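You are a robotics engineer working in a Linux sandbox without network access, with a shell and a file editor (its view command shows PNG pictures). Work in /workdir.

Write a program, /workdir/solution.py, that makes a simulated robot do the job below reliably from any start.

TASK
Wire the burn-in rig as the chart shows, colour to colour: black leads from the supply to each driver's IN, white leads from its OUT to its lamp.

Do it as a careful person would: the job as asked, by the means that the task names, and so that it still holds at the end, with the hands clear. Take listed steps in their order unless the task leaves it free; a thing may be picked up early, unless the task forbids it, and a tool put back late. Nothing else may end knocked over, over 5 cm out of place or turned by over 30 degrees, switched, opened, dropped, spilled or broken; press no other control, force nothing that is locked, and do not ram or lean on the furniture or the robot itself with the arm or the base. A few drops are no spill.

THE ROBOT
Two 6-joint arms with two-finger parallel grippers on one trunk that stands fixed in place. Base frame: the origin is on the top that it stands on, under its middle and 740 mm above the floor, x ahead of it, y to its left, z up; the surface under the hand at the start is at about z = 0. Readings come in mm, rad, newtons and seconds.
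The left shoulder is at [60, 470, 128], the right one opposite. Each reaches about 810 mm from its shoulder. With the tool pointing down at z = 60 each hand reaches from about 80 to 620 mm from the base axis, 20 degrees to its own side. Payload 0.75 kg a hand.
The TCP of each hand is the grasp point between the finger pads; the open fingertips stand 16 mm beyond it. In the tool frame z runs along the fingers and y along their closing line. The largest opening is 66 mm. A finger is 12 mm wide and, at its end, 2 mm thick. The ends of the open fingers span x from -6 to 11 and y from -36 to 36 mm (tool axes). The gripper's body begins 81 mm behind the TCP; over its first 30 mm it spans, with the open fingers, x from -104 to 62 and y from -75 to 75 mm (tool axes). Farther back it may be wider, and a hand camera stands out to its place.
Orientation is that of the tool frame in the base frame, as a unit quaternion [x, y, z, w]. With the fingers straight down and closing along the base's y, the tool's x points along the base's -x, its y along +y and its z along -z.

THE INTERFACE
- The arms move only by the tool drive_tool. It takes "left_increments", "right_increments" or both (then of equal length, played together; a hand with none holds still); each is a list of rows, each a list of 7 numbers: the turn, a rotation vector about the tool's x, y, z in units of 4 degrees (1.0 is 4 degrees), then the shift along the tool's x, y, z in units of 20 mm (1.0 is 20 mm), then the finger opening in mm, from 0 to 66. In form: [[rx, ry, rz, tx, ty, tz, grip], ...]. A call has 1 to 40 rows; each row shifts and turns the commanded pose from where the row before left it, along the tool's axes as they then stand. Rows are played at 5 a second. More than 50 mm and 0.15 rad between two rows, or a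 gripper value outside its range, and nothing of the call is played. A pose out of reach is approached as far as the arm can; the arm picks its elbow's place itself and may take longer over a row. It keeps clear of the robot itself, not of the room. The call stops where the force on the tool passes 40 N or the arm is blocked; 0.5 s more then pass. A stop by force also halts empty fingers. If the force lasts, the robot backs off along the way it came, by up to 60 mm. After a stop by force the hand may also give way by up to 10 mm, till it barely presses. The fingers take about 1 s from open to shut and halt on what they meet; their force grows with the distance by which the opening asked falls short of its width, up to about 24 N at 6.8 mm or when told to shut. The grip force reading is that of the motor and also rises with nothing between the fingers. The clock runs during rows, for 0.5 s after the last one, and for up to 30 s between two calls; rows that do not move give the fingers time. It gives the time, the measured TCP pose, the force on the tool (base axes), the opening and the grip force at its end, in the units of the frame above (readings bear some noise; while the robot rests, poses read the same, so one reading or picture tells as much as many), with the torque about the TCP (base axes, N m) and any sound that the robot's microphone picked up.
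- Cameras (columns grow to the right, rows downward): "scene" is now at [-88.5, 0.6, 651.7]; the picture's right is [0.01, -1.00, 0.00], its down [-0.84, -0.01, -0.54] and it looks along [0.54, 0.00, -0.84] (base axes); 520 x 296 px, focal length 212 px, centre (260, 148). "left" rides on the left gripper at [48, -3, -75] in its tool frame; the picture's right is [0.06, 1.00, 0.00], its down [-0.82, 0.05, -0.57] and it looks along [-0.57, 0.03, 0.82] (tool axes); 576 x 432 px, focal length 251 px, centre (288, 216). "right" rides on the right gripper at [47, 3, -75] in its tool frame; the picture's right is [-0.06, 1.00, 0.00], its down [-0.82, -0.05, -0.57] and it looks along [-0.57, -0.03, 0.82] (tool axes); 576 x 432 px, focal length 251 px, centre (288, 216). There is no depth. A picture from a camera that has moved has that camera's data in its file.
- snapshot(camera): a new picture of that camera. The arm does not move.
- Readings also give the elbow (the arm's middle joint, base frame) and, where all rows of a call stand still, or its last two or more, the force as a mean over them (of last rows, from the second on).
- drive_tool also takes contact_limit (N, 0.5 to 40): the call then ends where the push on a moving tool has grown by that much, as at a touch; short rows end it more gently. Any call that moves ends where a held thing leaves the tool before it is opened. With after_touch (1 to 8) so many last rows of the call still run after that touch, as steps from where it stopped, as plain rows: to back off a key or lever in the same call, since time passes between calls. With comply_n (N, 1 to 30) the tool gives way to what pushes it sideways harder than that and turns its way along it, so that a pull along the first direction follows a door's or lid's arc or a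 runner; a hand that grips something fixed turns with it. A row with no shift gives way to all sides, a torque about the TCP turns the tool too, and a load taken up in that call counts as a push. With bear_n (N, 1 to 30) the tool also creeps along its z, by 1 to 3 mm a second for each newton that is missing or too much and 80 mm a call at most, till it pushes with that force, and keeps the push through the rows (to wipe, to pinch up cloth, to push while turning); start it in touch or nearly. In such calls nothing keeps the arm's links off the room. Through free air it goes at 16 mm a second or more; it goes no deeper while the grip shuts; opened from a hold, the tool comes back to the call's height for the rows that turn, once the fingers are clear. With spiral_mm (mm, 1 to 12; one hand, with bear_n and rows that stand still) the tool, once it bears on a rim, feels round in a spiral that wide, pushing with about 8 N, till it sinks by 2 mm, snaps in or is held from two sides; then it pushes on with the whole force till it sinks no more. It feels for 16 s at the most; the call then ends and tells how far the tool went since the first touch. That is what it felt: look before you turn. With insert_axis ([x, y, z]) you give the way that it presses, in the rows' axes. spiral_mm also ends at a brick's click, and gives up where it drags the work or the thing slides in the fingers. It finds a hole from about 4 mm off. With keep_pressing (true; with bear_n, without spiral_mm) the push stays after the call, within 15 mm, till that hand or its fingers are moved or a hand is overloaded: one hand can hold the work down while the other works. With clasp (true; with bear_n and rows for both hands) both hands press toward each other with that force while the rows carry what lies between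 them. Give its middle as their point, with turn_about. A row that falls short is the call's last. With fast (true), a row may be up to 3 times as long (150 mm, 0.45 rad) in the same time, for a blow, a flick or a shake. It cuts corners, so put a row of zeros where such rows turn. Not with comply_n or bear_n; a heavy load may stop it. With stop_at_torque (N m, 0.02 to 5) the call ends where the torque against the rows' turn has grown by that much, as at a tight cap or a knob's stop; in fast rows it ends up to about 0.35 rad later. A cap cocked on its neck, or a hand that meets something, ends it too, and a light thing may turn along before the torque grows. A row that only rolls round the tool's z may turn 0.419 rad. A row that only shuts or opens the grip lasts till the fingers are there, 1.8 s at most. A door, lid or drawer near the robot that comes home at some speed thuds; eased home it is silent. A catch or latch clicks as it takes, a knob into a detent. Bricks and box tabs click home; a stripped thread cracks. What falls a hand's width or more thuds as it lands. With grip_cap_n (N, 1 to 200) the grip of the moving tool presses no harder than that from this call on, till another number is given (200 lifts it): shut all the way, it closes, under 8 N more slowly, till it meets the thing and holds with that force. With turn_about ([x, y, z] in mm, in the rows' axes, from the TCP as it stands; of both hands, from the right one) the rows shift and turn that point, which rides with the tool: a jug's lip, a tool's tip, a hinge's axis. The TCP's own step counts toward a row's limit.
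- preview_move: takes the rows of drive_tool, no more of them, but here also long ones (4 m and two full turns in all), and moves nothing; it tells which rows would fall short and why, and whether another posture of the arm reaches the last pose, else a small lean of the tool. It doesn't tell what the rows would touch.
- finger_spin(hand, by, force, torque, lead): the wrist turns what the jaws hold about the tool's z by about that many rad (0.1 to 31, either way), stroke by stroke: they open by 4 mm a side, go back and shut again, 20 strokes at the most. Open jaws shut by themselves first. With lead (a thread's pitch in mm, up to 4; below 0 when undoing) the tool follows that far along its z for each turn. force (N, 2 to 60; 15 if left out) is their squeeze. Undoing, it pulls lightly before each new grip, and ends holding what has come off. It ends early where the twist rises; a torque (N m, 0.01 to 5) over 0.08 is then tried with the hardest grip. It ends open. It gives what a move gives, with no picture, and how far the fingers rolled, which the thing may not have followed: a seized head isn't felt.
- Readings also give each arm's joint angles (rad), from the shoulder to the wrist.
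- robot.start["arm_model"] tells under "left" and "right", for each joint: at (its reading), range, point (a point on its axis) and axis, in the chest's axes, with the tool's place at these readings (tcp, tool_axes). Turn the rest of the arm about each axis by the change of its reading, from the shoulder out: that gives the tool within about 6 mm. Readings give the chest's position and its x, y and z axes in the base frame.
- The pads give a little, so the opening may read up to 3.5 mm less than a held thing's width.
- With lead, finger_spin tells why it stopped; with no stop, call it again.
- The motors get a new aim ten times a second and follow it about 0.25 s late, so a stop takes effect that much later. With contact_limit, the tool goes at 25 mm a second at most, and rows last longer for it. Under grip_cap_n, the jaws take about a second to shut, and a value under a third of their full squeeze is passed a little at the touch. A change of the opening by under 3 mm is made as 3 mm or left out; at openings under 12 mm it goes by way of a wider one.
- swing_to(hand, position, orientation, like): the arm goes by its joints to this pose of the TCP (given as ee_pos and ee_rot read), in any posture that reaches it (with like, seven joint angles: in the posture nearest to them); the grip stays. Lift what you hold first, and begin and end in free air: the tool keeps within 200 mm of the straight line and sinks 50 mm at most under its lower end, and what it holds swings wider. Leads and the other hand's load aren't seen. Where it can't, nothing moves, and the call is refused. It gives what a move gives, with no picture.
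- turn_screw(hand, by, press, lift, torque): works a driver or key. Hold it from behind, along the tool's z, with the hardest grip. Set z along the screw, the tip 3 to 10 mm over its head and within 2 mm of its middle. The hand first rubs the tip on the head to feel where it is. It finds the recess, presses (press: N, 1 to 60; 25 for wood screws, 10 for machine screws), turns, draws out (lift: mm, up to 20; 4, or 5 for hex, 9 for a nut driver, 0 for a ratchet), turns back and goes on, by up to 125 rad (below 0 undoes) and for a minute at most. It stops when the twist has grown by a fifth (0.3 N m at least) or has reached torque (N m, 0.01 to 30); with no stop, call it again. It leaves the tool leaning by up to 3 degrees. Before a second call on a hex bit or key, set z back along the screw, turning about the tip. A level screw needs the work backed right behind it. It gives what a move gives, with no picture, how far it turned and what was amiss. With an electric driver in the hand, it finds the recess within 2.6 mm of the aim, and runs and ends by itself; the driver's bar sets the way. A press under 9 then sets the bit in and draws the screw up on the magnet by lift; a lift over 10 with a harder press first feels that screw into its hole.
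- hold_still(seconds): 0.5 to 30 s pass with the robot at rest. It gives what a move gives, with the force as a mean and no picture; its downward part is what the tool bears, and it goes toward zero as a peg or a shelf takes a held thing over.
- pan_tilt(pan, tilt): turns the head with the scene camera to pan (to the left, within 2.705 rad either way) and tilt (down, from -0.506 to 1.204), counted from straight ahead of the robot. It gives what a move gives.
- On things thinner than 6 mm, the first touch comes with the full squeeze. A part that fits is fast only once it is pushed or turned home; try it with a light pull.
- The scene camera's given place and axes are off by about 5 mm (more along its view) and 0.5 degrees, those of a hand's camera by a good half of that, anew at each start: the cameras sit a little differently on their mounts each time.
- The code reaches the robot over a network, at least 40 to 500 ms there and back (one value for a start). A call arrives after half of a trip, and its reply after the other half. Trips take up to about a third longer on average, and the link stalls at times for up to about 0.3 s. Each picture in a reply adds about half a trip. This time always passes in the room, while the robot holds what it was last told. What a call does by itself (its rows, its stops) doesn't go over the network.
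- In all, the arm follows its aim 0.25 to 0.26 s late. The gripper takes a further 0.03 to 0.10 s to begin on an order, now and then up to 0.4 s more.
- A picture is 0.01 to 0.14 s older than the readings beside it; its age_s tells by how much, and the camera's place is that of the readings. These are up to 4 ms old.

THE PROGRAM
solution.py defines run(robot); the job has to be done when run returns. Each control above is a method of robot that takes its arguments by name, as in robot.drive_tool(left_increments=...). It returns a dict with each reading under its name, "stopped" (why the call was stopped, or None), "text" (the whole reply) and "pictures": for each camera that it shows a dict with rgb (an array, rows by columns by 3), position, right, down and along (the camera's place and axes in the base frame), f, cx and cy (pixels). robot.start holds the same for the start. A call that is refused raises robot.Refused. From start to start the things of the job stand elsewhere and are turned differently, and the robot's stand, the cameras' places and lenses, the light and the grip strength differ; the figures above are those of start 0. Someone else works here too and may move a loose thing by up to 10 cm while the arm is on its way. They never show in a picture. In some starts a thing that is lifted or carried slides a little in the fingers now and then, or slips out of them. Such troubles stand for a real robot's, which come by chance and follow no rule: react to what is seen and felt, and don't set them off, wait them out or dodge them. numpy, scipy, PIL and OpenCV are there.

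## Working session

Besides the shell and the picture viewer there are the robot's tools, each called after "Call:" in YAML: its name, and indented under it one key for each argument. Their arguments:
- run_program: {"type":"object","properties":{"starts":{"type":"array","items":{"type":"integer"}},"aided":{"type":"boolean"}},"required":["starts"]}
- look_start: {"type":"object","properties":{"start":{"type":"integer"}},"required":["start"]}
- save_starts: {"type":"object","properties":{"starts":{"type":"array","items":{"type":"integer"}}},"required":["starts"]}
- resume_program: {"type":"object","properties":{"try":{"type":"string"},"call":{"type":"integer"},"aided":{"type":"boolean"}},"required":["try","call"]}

Start 0 reads:
time: 0.0
left_ee_pos: [359.1, 214.9, 234.2]
left_ee_rot: [0.0, 1.0, 0.004, -0.004]
left_wrist_force: [0.9, -0.6, 0.2]
left_ft_torque: [0.02, 0.0, 0.04]
left_finger_gap: 65.9
left_finger_force: 0.1
left_joint angles: [0.705, 0.122, 0.0, 1.396, 0.002, 1.634, 0.705]
left_elbow: [133.0, 408.0, 418.2]
right_ee_pos: [339.7, -100.6, 233.4]
right_ee_rot: [-0.001, 1.0, -0.005, -0.003]
right_wrist_force: [-0.2, -0.1, 0.5]
right_ft_torque: [-0.02, -0.03, 0.01]
right_finger_gap: 65.9
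right_finger_force: 0.1
right_joint angles: [0.923, 0.394, 0.0, 1.005, -0.002, 1.754, 0.92]
right_elbow: [163.0, -334.2, 382.0]
chest position: [-0.2, 0.1, 128.0]
chest axes: [[1.0, -0.0002, 0.0], [0.0002, 1.0, 0.0], [0.0, 0.0, 1.0]]
head pan, tilt: [0.009, 1.0]
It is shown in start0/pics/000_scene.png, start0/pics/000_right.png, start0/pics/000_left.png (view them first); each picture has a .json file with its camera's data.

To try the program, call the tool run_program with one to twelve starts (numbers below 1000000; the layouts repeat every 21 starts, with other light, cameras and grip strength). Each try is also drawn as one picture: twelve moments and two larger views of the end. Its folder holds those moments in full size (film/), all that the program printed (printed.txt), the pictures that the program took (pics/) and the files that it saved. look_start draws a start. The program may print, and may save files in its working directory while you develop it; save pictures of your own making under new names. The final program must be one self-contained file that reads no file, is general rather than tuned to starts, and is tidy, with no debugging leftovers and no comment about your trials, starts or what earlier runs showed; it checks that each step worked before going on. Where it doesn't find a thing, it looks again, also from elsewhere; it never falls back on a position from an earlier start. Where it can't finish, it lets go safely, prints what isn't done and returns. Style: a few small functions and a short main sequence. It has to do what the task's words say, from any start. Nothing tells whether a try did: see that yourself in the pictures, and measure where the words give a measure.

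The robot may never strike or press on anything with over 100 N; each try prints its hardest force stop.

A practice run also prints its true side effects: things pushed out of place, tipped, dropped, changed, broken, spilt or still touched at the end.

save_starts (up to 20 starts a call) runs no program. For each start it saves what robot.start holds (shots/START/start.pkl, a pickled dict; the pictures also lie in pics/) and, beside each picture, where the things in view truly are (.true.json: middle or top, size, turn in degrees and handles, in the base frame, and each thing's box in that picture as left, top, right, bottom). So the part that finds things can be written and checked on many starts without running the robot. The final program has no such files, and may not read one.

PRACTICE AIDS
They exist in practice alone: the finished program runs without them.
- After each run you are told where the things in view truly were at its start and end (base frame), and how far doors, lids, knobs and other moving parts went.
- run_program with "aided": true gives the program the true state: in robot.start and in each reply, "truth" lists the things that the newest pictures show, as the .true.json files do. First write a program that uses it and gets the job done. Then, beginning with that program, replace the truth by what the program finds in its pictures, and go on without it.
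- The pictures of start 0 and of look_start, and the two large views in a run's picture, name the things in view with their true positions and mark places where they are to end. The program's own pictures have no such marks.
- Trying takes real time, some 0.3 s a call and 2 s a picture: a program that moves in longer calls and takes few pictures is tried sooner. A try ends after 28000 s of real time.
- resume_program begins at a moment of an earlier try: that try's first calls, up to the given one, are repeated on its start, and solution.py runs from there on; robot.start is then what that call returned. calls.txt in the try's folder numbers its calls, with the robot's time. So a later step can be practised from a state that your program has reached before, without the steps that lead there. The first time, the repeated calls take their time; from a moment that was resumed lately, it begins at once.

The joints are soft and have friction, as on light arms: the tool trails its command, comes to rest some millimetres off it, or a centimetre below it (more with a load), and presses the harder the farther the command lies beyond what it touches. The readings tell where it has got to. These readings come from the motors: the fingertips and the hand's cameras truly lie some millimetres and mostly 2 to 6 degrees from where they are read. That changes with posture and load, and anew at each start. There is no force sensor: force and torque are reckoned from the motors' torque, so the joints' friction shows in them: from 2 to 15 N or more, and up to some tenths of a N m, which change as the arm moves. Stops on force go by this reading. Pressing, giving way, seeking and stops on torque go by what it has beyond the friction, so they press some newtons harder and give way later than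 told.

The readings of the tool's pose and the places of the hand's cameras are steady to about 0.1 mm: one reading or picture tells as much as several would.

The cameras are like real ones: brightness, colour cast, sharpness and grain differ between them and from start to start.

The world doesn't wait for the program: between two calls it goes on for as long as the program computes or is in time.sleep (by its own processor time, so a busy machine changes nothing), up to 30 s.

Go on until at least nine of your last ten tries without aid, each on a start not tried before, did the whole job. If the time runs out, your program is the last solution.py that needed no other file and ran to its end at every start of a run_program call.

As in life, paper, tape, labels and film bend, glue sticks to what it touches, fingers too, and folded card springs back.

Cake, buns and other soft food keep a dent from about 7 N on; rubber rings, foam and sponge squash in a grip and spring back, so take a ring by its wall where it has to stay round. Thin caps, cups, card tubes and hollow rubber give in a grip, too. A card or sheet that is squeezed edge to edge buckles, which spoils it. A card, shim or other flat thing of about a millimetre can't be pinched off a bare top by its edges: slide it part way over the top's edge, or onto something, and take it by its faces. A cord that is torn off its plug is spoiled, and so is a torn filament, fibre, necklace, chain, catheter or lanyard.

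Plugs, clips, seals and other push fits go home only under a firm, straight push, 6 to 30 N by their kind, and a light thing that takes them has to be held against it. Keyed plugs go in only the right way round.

```bash
cd /workdir; ls -laR . | head -50; cat start0/pics/*.json; nproc; free -g; python3 -c "import cv2, numpy, scipy; print(cv2.__version__, numpy.__version__, scipy.__version__)"
```

```text
.:
total 16
drwxr-xr-x  4 agent agent 4096 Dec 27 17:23 .
drwxr-xr-x 22 root  root  4096 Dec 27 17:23 ..
drwxr-xr-x  2 agent agent 4096 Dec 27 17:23 pics
drwxr-xr-x  3 agent agent 4096 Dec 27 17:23 start0

./pics:
total 8
drwxr-xr-x 2 agent agent 4096 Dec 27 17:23 .
drwxr-xr-x 4 agent agent 4096 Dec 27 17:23 ..

./start0:
total 12
drwxr-xr-x 3 agent agent 4096 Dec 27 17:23 .
drwxr-xr-x 4 agent agent 4096 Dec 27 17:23 ..
drwxr-xr-x 2 agent agent 4096 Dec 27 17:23 pics

./start0/pics:
total 960
drwxr-xr-x 2 agent agent   4096 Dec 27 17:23 .
drwxr-xr-x 3 agent agent   4096 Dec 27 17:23 ..
-rw-r--r-- 1 agent agent    195 Jan  1  1970 000_left.json
-rw-r--r-- 1 agent agent 357129 Jan  1  1970 000_left.png
-rw-r--r-- 1 agent agent    196 Jan  1  1970 000_right.json
-rw-r--r-- 1 agent agent 349629 Jan  1  1970 000_right.png
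-rw-r--r-- 1 agent agent    189 Jan  1  1970 000_scene.json
-rw-r--r-- 1 agent agent 247432 Jan  1  1970 000_scene.png
{"position": [312.1, 210.8, 308.8], "right": [-0.0594, 0.9982, 0.0068], "down": [0.8221, 0.0452, 0.5675], "along": [0.5662, 0.0393, -0.8233], "f": 250.8, "cx": 288.0, "cy": 216.0, "age_s": 0.049}{"position": [292.2, -97.3, 309.2], "right": [0.0571, 0.9983, -0.0119], "down": [0.8208, -0.0402, 0.5698], "along": [0.5684, -0.0424, -0.8217], "f": 250.8, "cx": 288.0, "cy": 216.0, "age_s": 0.03}{"position": [-88.5, 0.6, 651.7], "right": [0.008, -1.0, 0.0], "down": [-0.8418, -0.0067, -0.5397], "along": [0.5397, 0.0043, -0.8419], "f": 212.2, "cx": 260.0, "cy": 148.0, "age_s": 0.039}2
               total        used        free      shared  buff/cache   available
Mem:               3           0           3           0           0           3
Swap:              0           0           0
4.12.0 2.3.5 1.16.1
```

View /workdir/start0/pics/000_scene.png

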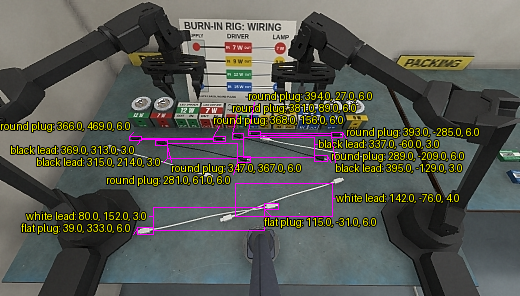

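View /workdir/start0/pics/000_right.png

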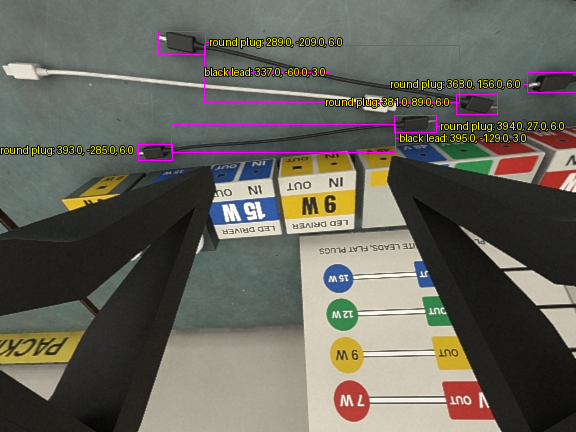

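View /workdir/start0/pics/000_left.png

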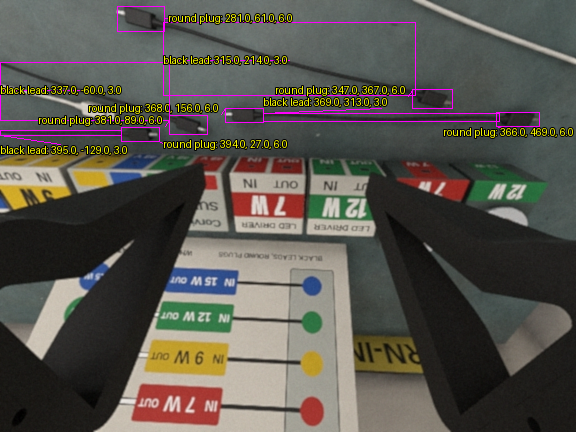

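Call:
save_starts:
  starts: [0,1,2,3,4,5,6,7,8,9,10,11,12,13,14,15,16,17,18,19]

```text
shots/0: start.pkl, pics/000_scene.true.json, pics/000_right.true.json, pics/000_left.true.json
shots/1: start.pkl, pics/000_scene.true.json, pics/000_right.true.json, pics/000_left.true.json
shots/2: start.pkl, pics/000_scene.true.json, pics/000_right.true.json, pics/000_left.true.json
shots/3: start.pkl, pics/000_scene.true.json, pics/000_right.true.json, pics/000_left.true.json
shots/4: start.pkl, pics/000_scene.true.json, pics/000_right.true.json, pics/000_left.true.json
shots/5: start.pkl, pics/000_scene.true.json, pics/000_right.true.json, pics/000_left.true.json
shots/6: start.pkl, pics/000_scene.true.json, pics/000_right.true.json, pics/000_left.true.json
shots/7: start.pkl, pics/000_scene.true.json, pics/000_right.true.json, pics/000_left.true.json
shots/8: start.pkl, pics/000_scene.true.json, pics/000_right.true.json, pics/000_left.true.json
shots/9: start.pkl, pics/000_scene.true.json, pics/000_right.true.json, pics/000_left.true.json
shots/10: start.pkl, pics/000_scene.true.json, pics/000_right.true.json, pics/000_left.true.json
shots/11: start.pkl, pics/000_scene.true.json, pics/000_right.true.json, pics/000_left.true.json
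shots/12: start.pkl, pics/000_scene.true.json, pics/000_right.true.json, pics/000_left.true.json
shots/13: start.pkl, pics/000_scene.true.json, pics/000_right.true.json, pics/000_left.true.json
shots/14: start.pkl, pics/000_scene.true.json, pics/000_right.true.json, pics/000_left.true.json
shots/15: start.pkl, pics/000_scene.true.json, pics/000_right.true.json, pics/000_left.true.json
shots/16: start.pkl, pics/000_scene.true.json, pics/000_right.true.json, pics/000_left.true.json
shots/17: start.pkl, pics/000_scene.true.json, pics/000_right.true.json, pics/000_left.true.json
shots/18: start.pkl, pics/000_scene.true.json, pics/000_right.true.json, pics/000_left.true.json
shots/19: start.pkl, pics/000_scene.true.json, pics/000_right.true.json, pics/000_left.true.json
```

Call:
look_start:
  start: 1

```text
time: 0.0
left_ee_pos: [312.4, 167.8, 256.8]
left_ee_rot: [0.0, 1.0, 0.004, -0.003]
left_wrist_force: [0.3, -0.1, -0.3]
left_ft_torque: [-0.01, 0.03, 0.02]
left_finger_gap: 66.0
left_finger_force: 0.0
left_joint angles: [0.874, 0.133, 0.0, 1.309, 0.0, 1.712, 0.874]
left_elbow: [123.1, 394.1, 418.1]
right_ee_pos: [324.7, -140.7, 234.7]
right_ee_rot: [-0.001, 1.0, -0.003, -0.004]
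right_wrist_force: [0.1, 1.1, -0.2]
right_ft_torque: [-0.03, 0.01, 0.01]
right_finger_gap: 66.0
right_finger_force: 0.1
right_joint angles: [0.892, 0.229, 0.0, 1.251, 0.003, 1.674, 0.89]
right_elbow: [138.9, -372.0, 406.8]
chest position: [-0.1, 0.1, 128.1]
chest axes: [[1.0, 0.0, 0.0], [0.0, 1.0, 0.0], [0.0, 0.0, 1.0]]
head pan, tilt: [0.229, 1.138]
pictures: runs/002_start1/pics/000_scene.png, runs/002_start1/pics/000_right.png, runs/002_start1/pics/000_left.png
```

```bash
cd /workdir; ls shots/0 shots/0/pics; cat shots/0/pics/000_scene.true.json; echo; python3 -c "
import pickle
d=pickle.load(open('shots/0/start.pkl','rb'))
for k,v in d.items():
    if k=='pictures':
        for c,p in v.items(): print(c,{a:(b if a!='rgb' else b.shape) for a,b in p.items()})
    else: print(k,':',v)
"
```

```text
shots/0:
pics
start.pkl

shots/0/pics:
000_left.json
000_left.png
000_left.true.json
000_right.json
000_right.png
000_right.true.json
000_scene.json
000_scene.png
000_scene.true.json
{"time_s": 0.0, "things": [{"name": "black lead", "centre": [369.0, 313.0, 3.0], "corners": [[368.0, 178.0, 6.0], [366.0, 447.0, 6.0], [366.0, 447.0, 6.0], [368.0, 178.0, 6.0]], "top_z": 6.0, "box": [141, 138, 213, 139]}, {"name": "round plug", "centre": [366.0, 469.0, 6.0], "size": [14.0, 12.0, 45.0], "yaw": 0.0, "tilt": 90, "foot_top_z": [0.0, 12.0], "box": [129, 136, 141, 140]}, {"name": "round plug", "centre": [368.0, 156.0, 6.0], "size": [14.0, 12.0, 45.0], "yaw": -180.0, "tilt": 90, "foot_top_z": [0.0, 12.0], "box": [213, 136, 225, 141]}, {"name": "black lead", "centre": [337.0, -60.0, 3.0], "corners": [[375.0, 69.0, 6.0], [375.0, 69.0, 6.0], [295.0, -189.0, 6.0], [295.0, -189.0, 6.0]], "top_z": 6.0, "box": [243, 137, 314, 157]}, {"name": "round plug", "centre": [381.0, 89.0, 6.0], "size":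 [14.0, 12.0, 45.0], "yaw": -17.0, "tilt": 90, "foot_top_z": [0.0, 12.0], "box": [232, 133, 243, 139]}, {"name": "round plug", "centre": [289.0, -209.0, 6.0], "size": [14.0, 12.0, 45.0], "yaw": 163.0, "tilt": 90, "foot_top_z": [0.0, 12.0], "box": [314, 155, 327, 161]}, {"name": "black lead", "centre": [315.0, 214.0, 3.0], "corners": [[342.0, 346.0, 6.0], [342.0, 346.0, 6.0], [286.0, 82.0, 6.0], [286.0, 82.0, 6.0]], "top_z": 6.0, "box": [167, 143, 237, 158]}, {"name": "round plug", "centre": [347.0, 367.0, 6.0], "size": [14.0, 12.0, 45.0], "yaw": -12.0, "tilt": 90, "foot_top_z": [0.0, 12.0], "box": [155, 140, 167, 145]}, {"name": "round plug", "centre": [281.0, 61.0, 6.0], "size": [14.0, 12.0, 45.0], "yaw": 168.0, "tilt": 90, "foot_top_z": [0.0, 12.0], "box": [237, 156, 250, 162]}, {"name": "black lead", "centre": [395.0, -129.0, 3.0], "corners": [[393.0, -264.0, 6.0], [394.0, 6.0, 6.0], [394.0, 6.0, 6.0], [393.0, -264.0, 6.0]], "top_z": 6.0, "box": [260, 133, 331, 135]}, {"name": "round plug", "centre": [394.0, 27.0, 6.0], "size": [14.0, 12.0, 45.0], "yaw": 0.0, "tilt": 90, "foot_top_z": [0.0, 12.0], "box": [248, 131, 260, 135]}, {"name": "round plug", "centre": [393.0, -285.0, 6.0], "size": [14.0, 12.0, 45.0], "yaw": 180.0, "tilt": 90, "foot_top_z": [0.0, 12.0], "box": [331, 132, 342, 137]}, {"name": "white lead", "centre": [80.0, 152.0, 3.0], "corners": [[110.0, -10.0, 6.0], [44.0, 313.0, 6.0], [44.0, 313.0, 6.0], [110.0, -10.0, 6.0]], "top_z": 6.0, "box": [153, 207, 264, 230]}, {"name": "flat plug", "centre": [39.0, 333.0, 6.0], "size": [14.0, 12.0, 44.0], "yaw": 12.0, "tilt": 90, "foot_top_z": [0.0, 12.0], "box": [137, 227, 153, 234]}, {"name": "flat plug", "centre": [115.0, -31.0, 6.0], "size": [14.0, 12.0, 44.0], "yaw": -167.0, "tilt": 90, "foot_top_z": [0.0, 12.0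], "box": [264, 203, 278, 209]}, {"name": "white lead", "centre": [142.0, -76.0, 4.0], "corners": [[194.0, -232.0, 6.0], [84.0, 79.0, 7.0], [84.0, 79.0, 7.0], [194.0, -232.0, 6.0]], "top_z": 7.0, "box": [235, 183, 332, 216]}]}
stopped : None
text : time: 0.0
left_ee_pos: [359.1, 214.9, 234.2]
left_ee_rot: [0.0, 1.0, 0.004, -0.004]
left_wrist_force: [0.9, -0.6, 0.2]
left_ft_torque: [0.02, 0.0, 0.04]
left_finger_gap: 65.9
left_finger_force: 0.1
left_joint angles: [0.705, 0.122, 0.0, 1.396, 0.002, 1.634, 0.705]
left_elbow: [133.0, 408.0, 418.2]
right_ee_pos: [339.7, -100.6, 233.4]
right_ee_rot: [-0.001, 1.0, -0.005, -0.003]
right_wrist_force: [-0.2, -0.1, 0.5]
right_ft_torque: [-0.02, -0.03, 0.01]
right_finger_gap: 65.9
right_finger_force: 0.1
right_joint angles: [0.923, 0.394, 0.0, 1.005, -0.002, 1.754, 0.92]
right_elbow: [163.0, -334.2, 382.0]
chest position: [-0.2, 0.1, 128.0]
chest axes: [[1.0, -0.0002, 0.0], [0.0002, 1.0, 0.0], [0.0, 0.0, 1.0]]
head pan, tilt: [0.009, 1.0]
time : 0.0
left_ee_pos : [359.1, 214.9, 234.2]
left_ee_rot : [0.0, 1.0, 0.004, -0.004]
left_wrist_force : [0.9, -0.6, 0.2]
left_ft_torque : [0.02, 0.0, 0.04]
left_finger_gap : 65.9
left_finger_force : 0.1
left_joint angles : [0.705, 0.122, 0.0, 1.396, 0.002, 1.634, 0.705]
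left_elbow : [133.0, 408.0, 418.2]
right_ee_pos : [339.7, -100.6, 233.4]
right_ee_rot : [-0.001, 1.0, -0.005, -0.003]
right_wrist_force : [-0.2, -0.1, 0.5]
right_ft_torque : [-0.02, -0.03, 0.01]
right_finger_gap : 65.9
right_finger_force : 0.1
right_joint angles : [0.923, 0.394, 0.0, 1.005, -0.002, 1.754, 0.92]
right_elbow : [163.0, -334.2, 382.0]
chest position : [-0.2, 0.1, 128.0]
chest axes : [[1.0, -0.0002, 0.0], [0.0002, 1.0, 0.0], [0.0, 0.0, 1.0]]
head pan, tilt : [0.009, 1.0]
scene {'position': array([-8.850e+01,  6.000e-01,  6.517e+02]), 'right': array([ 0.008, -1.   ,  0.   ]), 'down': array([-0.8418, -0.0067, -0.5397]), 'along': array([ 0.5397,  0.0043, -0.8419]), 'f': 212.2, 'cx': 260.0, 'cy': 148.0, 'age_s': 0.039, 'rgb': (296, 520, 3)}
right {'position': array([292.2, -97.3, 309.2]), 'right': array([ 0.0571,  0.9983, -0.0119]), 'down': array([ 0.8208, -0.0402,  0.5698]), 'along': array([ 0.5684, -0.0424, -0.8217]), 'f': 250.8, 'cx': 288.0, 'cy': 216.0, 'age_s': 0.03, 'rgb': (432, 576, 3)}
left {'position': array([312.1, 210.8, 308.8]), 'right': array([-0.0594,  0.9982,  0.0068]), 'down': array([0.8221, 0.0452, 0.5675]), 'along': array([ 0.5662,  0.0393, -0.8233]), 'f': 250.8, 'cx': 288.0, 'cy': 216.0, 'age_s': 0.049, 'rgb': (432, 576, 3)}
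arm_model : {'left': {'at': [0.70546, 0.1227, 0.0, 1.39626, 0.00105, 1.6345, 0.70441], 'range': [[-3.05433, 3.05433], [-1.81514, 1.22173], [0.0, 0.0], [0.03491, 3.10669], [-3.05433, 3.05433], [-1.8326, 2.19911], [-3.05433, 3.05433]], 'point': [[60.0, 470.0, -48.0], [60.0, 470.0, 0.0], [60.0, 470.0, 0.0], [132.9, 407.9, 290.5], [285.0, 278.4, 300.9], [361.0, 213.6, 306.0], [360.0, 214.3, 201.3]], 'axis': [[0.0, 0.0, -1.0], [0.6484, 0.7613, 0.0], [0.0, 0.0, 0.0], [0.6484, 0.7613, 0.0], [-0.7603, 0.6475, -0.0519], [0.6485, 0.7612, -0.001], [0.0096, -0.0069, 0.9999]], 'slides': [False, False, False, False, False, False, False], 'tcp': [359.2, 215.0, 106.3], 'tool_axes': [[-1.0, 0.0003, 0.0088], [0.0004, 1.0, 0.0069], [-0.0088, 0.0069, -0.9999]]}, 'right': {'at': [0.92345, 0.39462, 0.0, 1.00514, -0.00105, 1.7544, 0.92014], 'range': [[-3.05433, 3.05433], [-1.81514, 1.22173], [0.0, 0.0], [0.03491, 3.10669], [-3.05433, 3.05433], [-1.8326, 2.19911], [-3.05433, 3.05433]], 'point': [[60.0, -470.0, -48.0], [60.0, -470.0, 0.0], [60.0, -470.0, 0.0], [162.7, -334.1, 254.1], [281.6, -176.9, 288.1], [341.0, -98.3, 305.1], [340.3, -99.4, 200.4]], 'axis': [[0.0, 0.0, 1.0], [-0.7977, 0.6031, 0.0], [0.0, 0.0, 0.0], [-0.7977, 0.6031, 0.0], [0.5943, 0.7861, 0.1702], [-0.7976, 0.6032, -0.001], [-0.0067, -0.0106, -0.9999]], 'slides': [False, False, False, False, False, False, False], 'tcp': [339.7, -100.4, 105.4], 'tool_axes': [[-1.0, -0.0023, 0.006], [-0.0024, 0.9999, -0.0106], [-0.0059, -0.0106, -0.9999]]}}
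```

View /workdir/runs/002_start1/pics/000_scene.png

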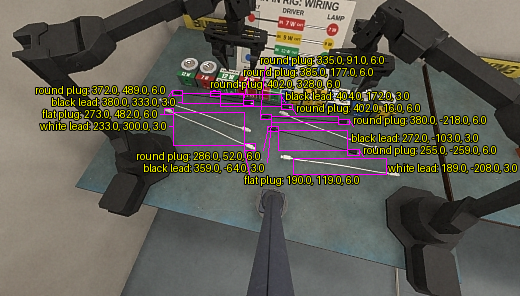

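```bash
cd /workdir; mkdir -p dev; cat > dev/up.py <<'E'
import sys, cv2
def up(src,dst,s=2,crop=None,rot=False):
    im=cv2.imread(src)
    if crop: im=im[crop[1]:crop[3],crop[0]:crop[2]]
    if rot: im=cv2.rotate(im,cv2.ROTATE_180)
    cv2.imwrite(dst,cv2.resize(im,None,fx=s,fy=s,interpolation=cv2.INTER_CUBIC))
if __name__=='__main__':
    a=sys.argv
    up(a[1],a[2],float(a[3]),[int(x) for x in a[4].split(',')] if len(a)>4 and a[4]!='-' else None, len(a)>5)
E
python3 dev/up.py shots/0/pics/000_scene.png dev/a.png 3; python3 dev/up.py shots/0/pics/000_right.png dev/b.png 2.5 - r; for s in 0 1 2; do python3 -c "
import json
for c in ['scene','left','right']:
    print($s,c,[t['name'] for t in json.load(open('shots/$s/pics/000_%s.true.json'%c))['things']])
"; done
```

```text
0 scene ['black lead', 'round plug', 'round plug', 'black lead', 'round plug', 'round plug', 'black lead', 'round plug', 'round plug', 'black lead', 'round plug', 'round plug', 'white lead', 'flat plug', 'flat plug', 'white lead']
0 left ['black lead', 'round plug', 'round plug', 'black lead', 'round plug', 'round plug', 'black lead', 'round plug', 'round plug', 'black lead', 'round plug', 'round plug', 'white lead', 'flat plug', 'flat plug', 'white lead']
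0 right ['black lead', 'round plug', 'round plug', 'black lead', 'round plug', 'round plug', 'black lead', 'round plug', 'round plug', 'black lead', 'round plug', 'round plug', 'white lead', 'flat plug', 'flat plug', 'white lead']
1 scene ['black lead', 'round plug', 'round plug', 'black lead', 'round plug', 'round plug', 'black lead', 'round plug', 'round plug', 'black lead', 'round plug', 'round plug', 'white lead', 'flat plug', 'flat plug', 'white lead']
1 left ['black lead', 'round plug', 'round plug', 'black lead', 'round plug', 'round plug', 'black lead', 'round plug', 'round plug', 'black lead', 'round plug', 'round plug', 'white lead', 'flat plug', 'flat plug', 'white lead']
1 right ['black lead', 'round plug', 'round plug', 'black lead', 'round plug', 'round plug', 'black lead', 'round plug', 'round plug', 'black lead', 'round plug', 'round plug', 'white lead', 'flat plug', 'flat plug', 'white lead']
2 scene ['black lead', 'round plug', 'round plug', 'black lead', 'round plug', 'round plug', 'black lead', 'round plug', 'round plug', 'black lead', 'round plug', 'round plug', 'white lead', 'flat plug', 'white lead', 'flat plug']
2 left ['black lead', 'round plug', 'round plug', 'black lead', 'round plug', 'round plug', 'black lead', 'round plug', 'round plug', 'black lead', 'round plug', 'round plug', 'white lead', 'flat plug', 'white lead', 'flat plug']
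2 right ['black lead', 'round plug', 'round plug', 'black lead', 'round plug', 'round plug', 'black lead', 'round plug', 'round plug', 'black lead', 'round plug', 'round plug', 'white lead', 'flat plug', 'white lead', 'flat plug']
```

View /workdir/dev/a.png

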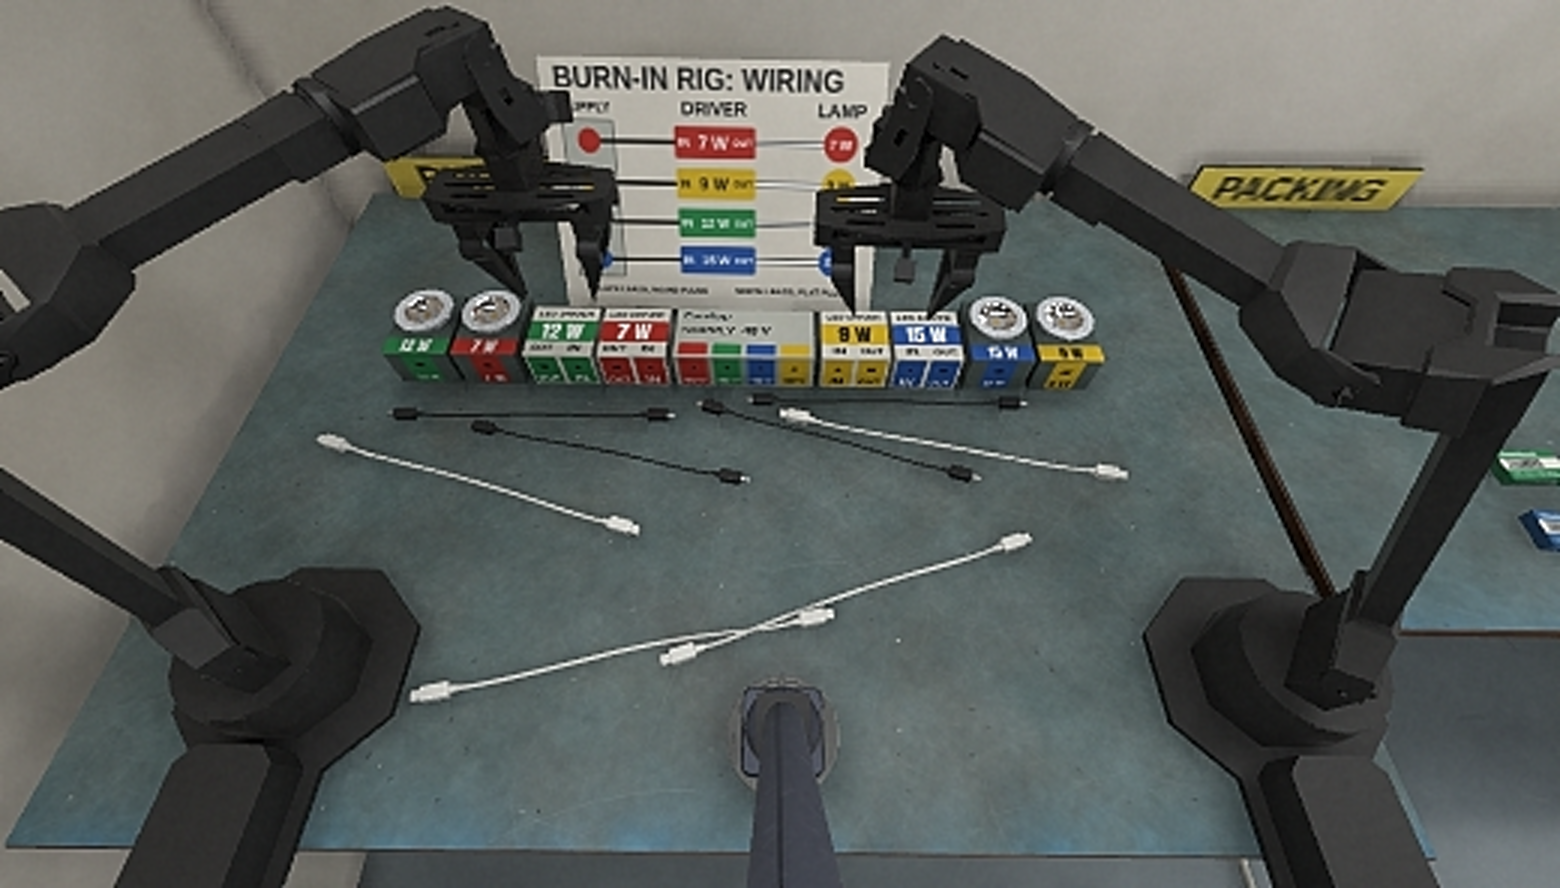

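View /workdir/dev/b.png

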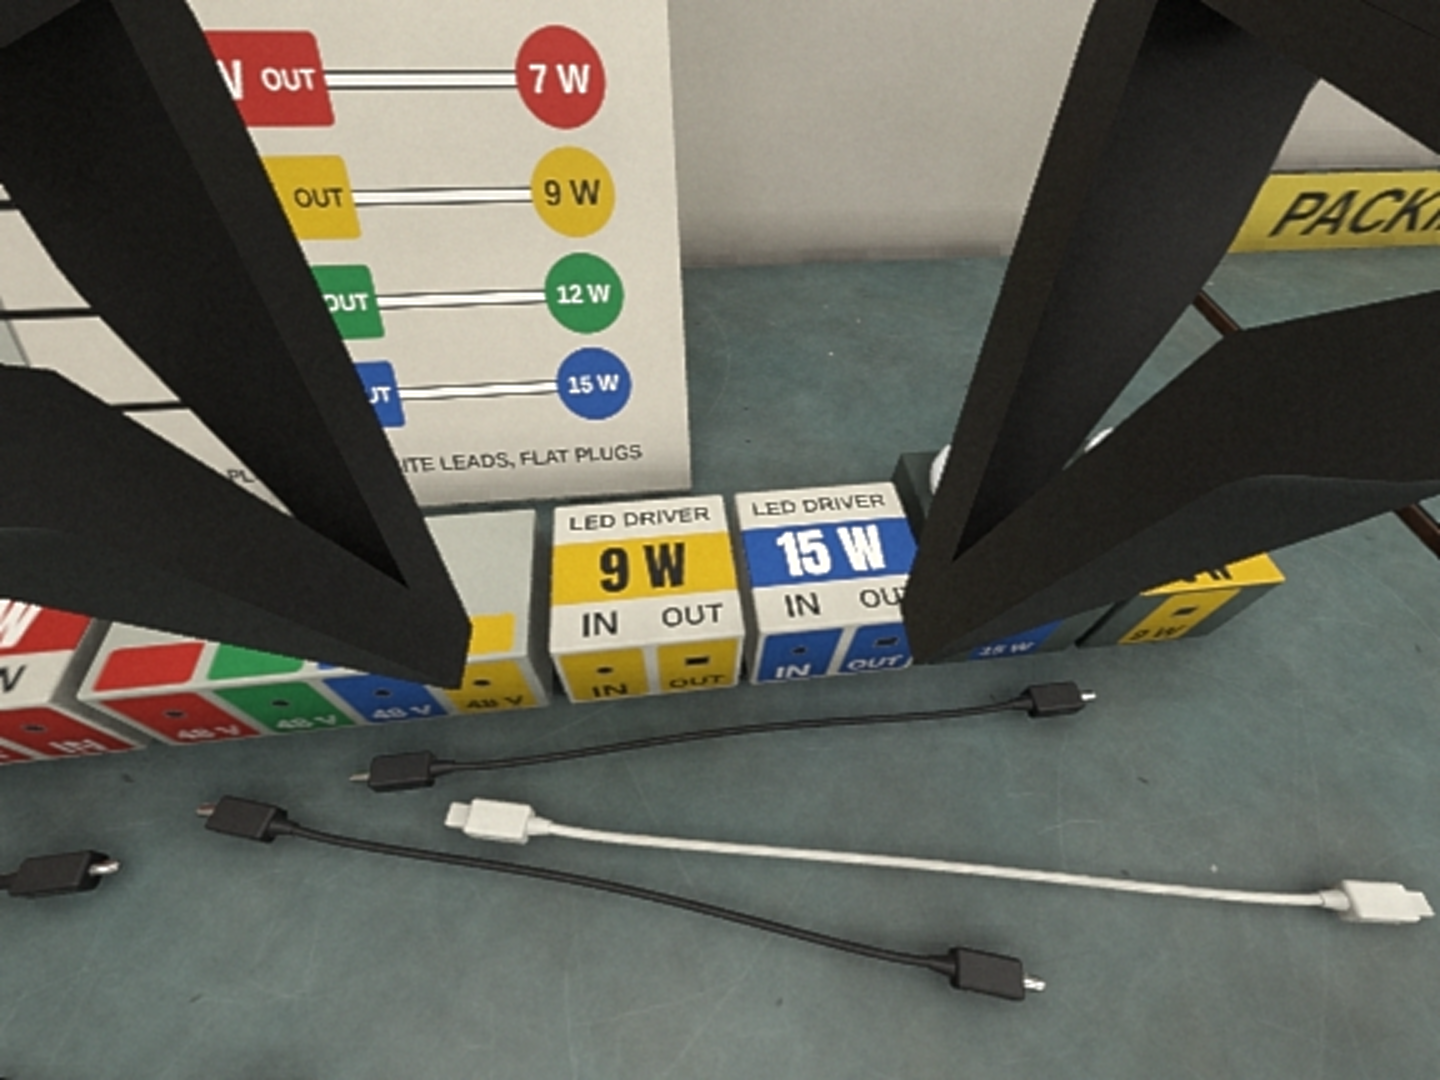

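```bash
cd /workdir; python3 -c "
import cv2,numpy as np
for k in range(0,20,4):
    ims=[cv2.resize(cv2.imread(f'shots/{s}/pics/000_scene.png'),None,fx=1.9,fy=1.9,interpolation=cv2.INTER_CUBIC) for s in range(k,k+4)]
    cv2.imwrite(f'dev/m{k//4}.png',np.vstack([np.hstack(ims[:2]),np.hstack(ims[2:])]))
"
```

```text
(no output)
```

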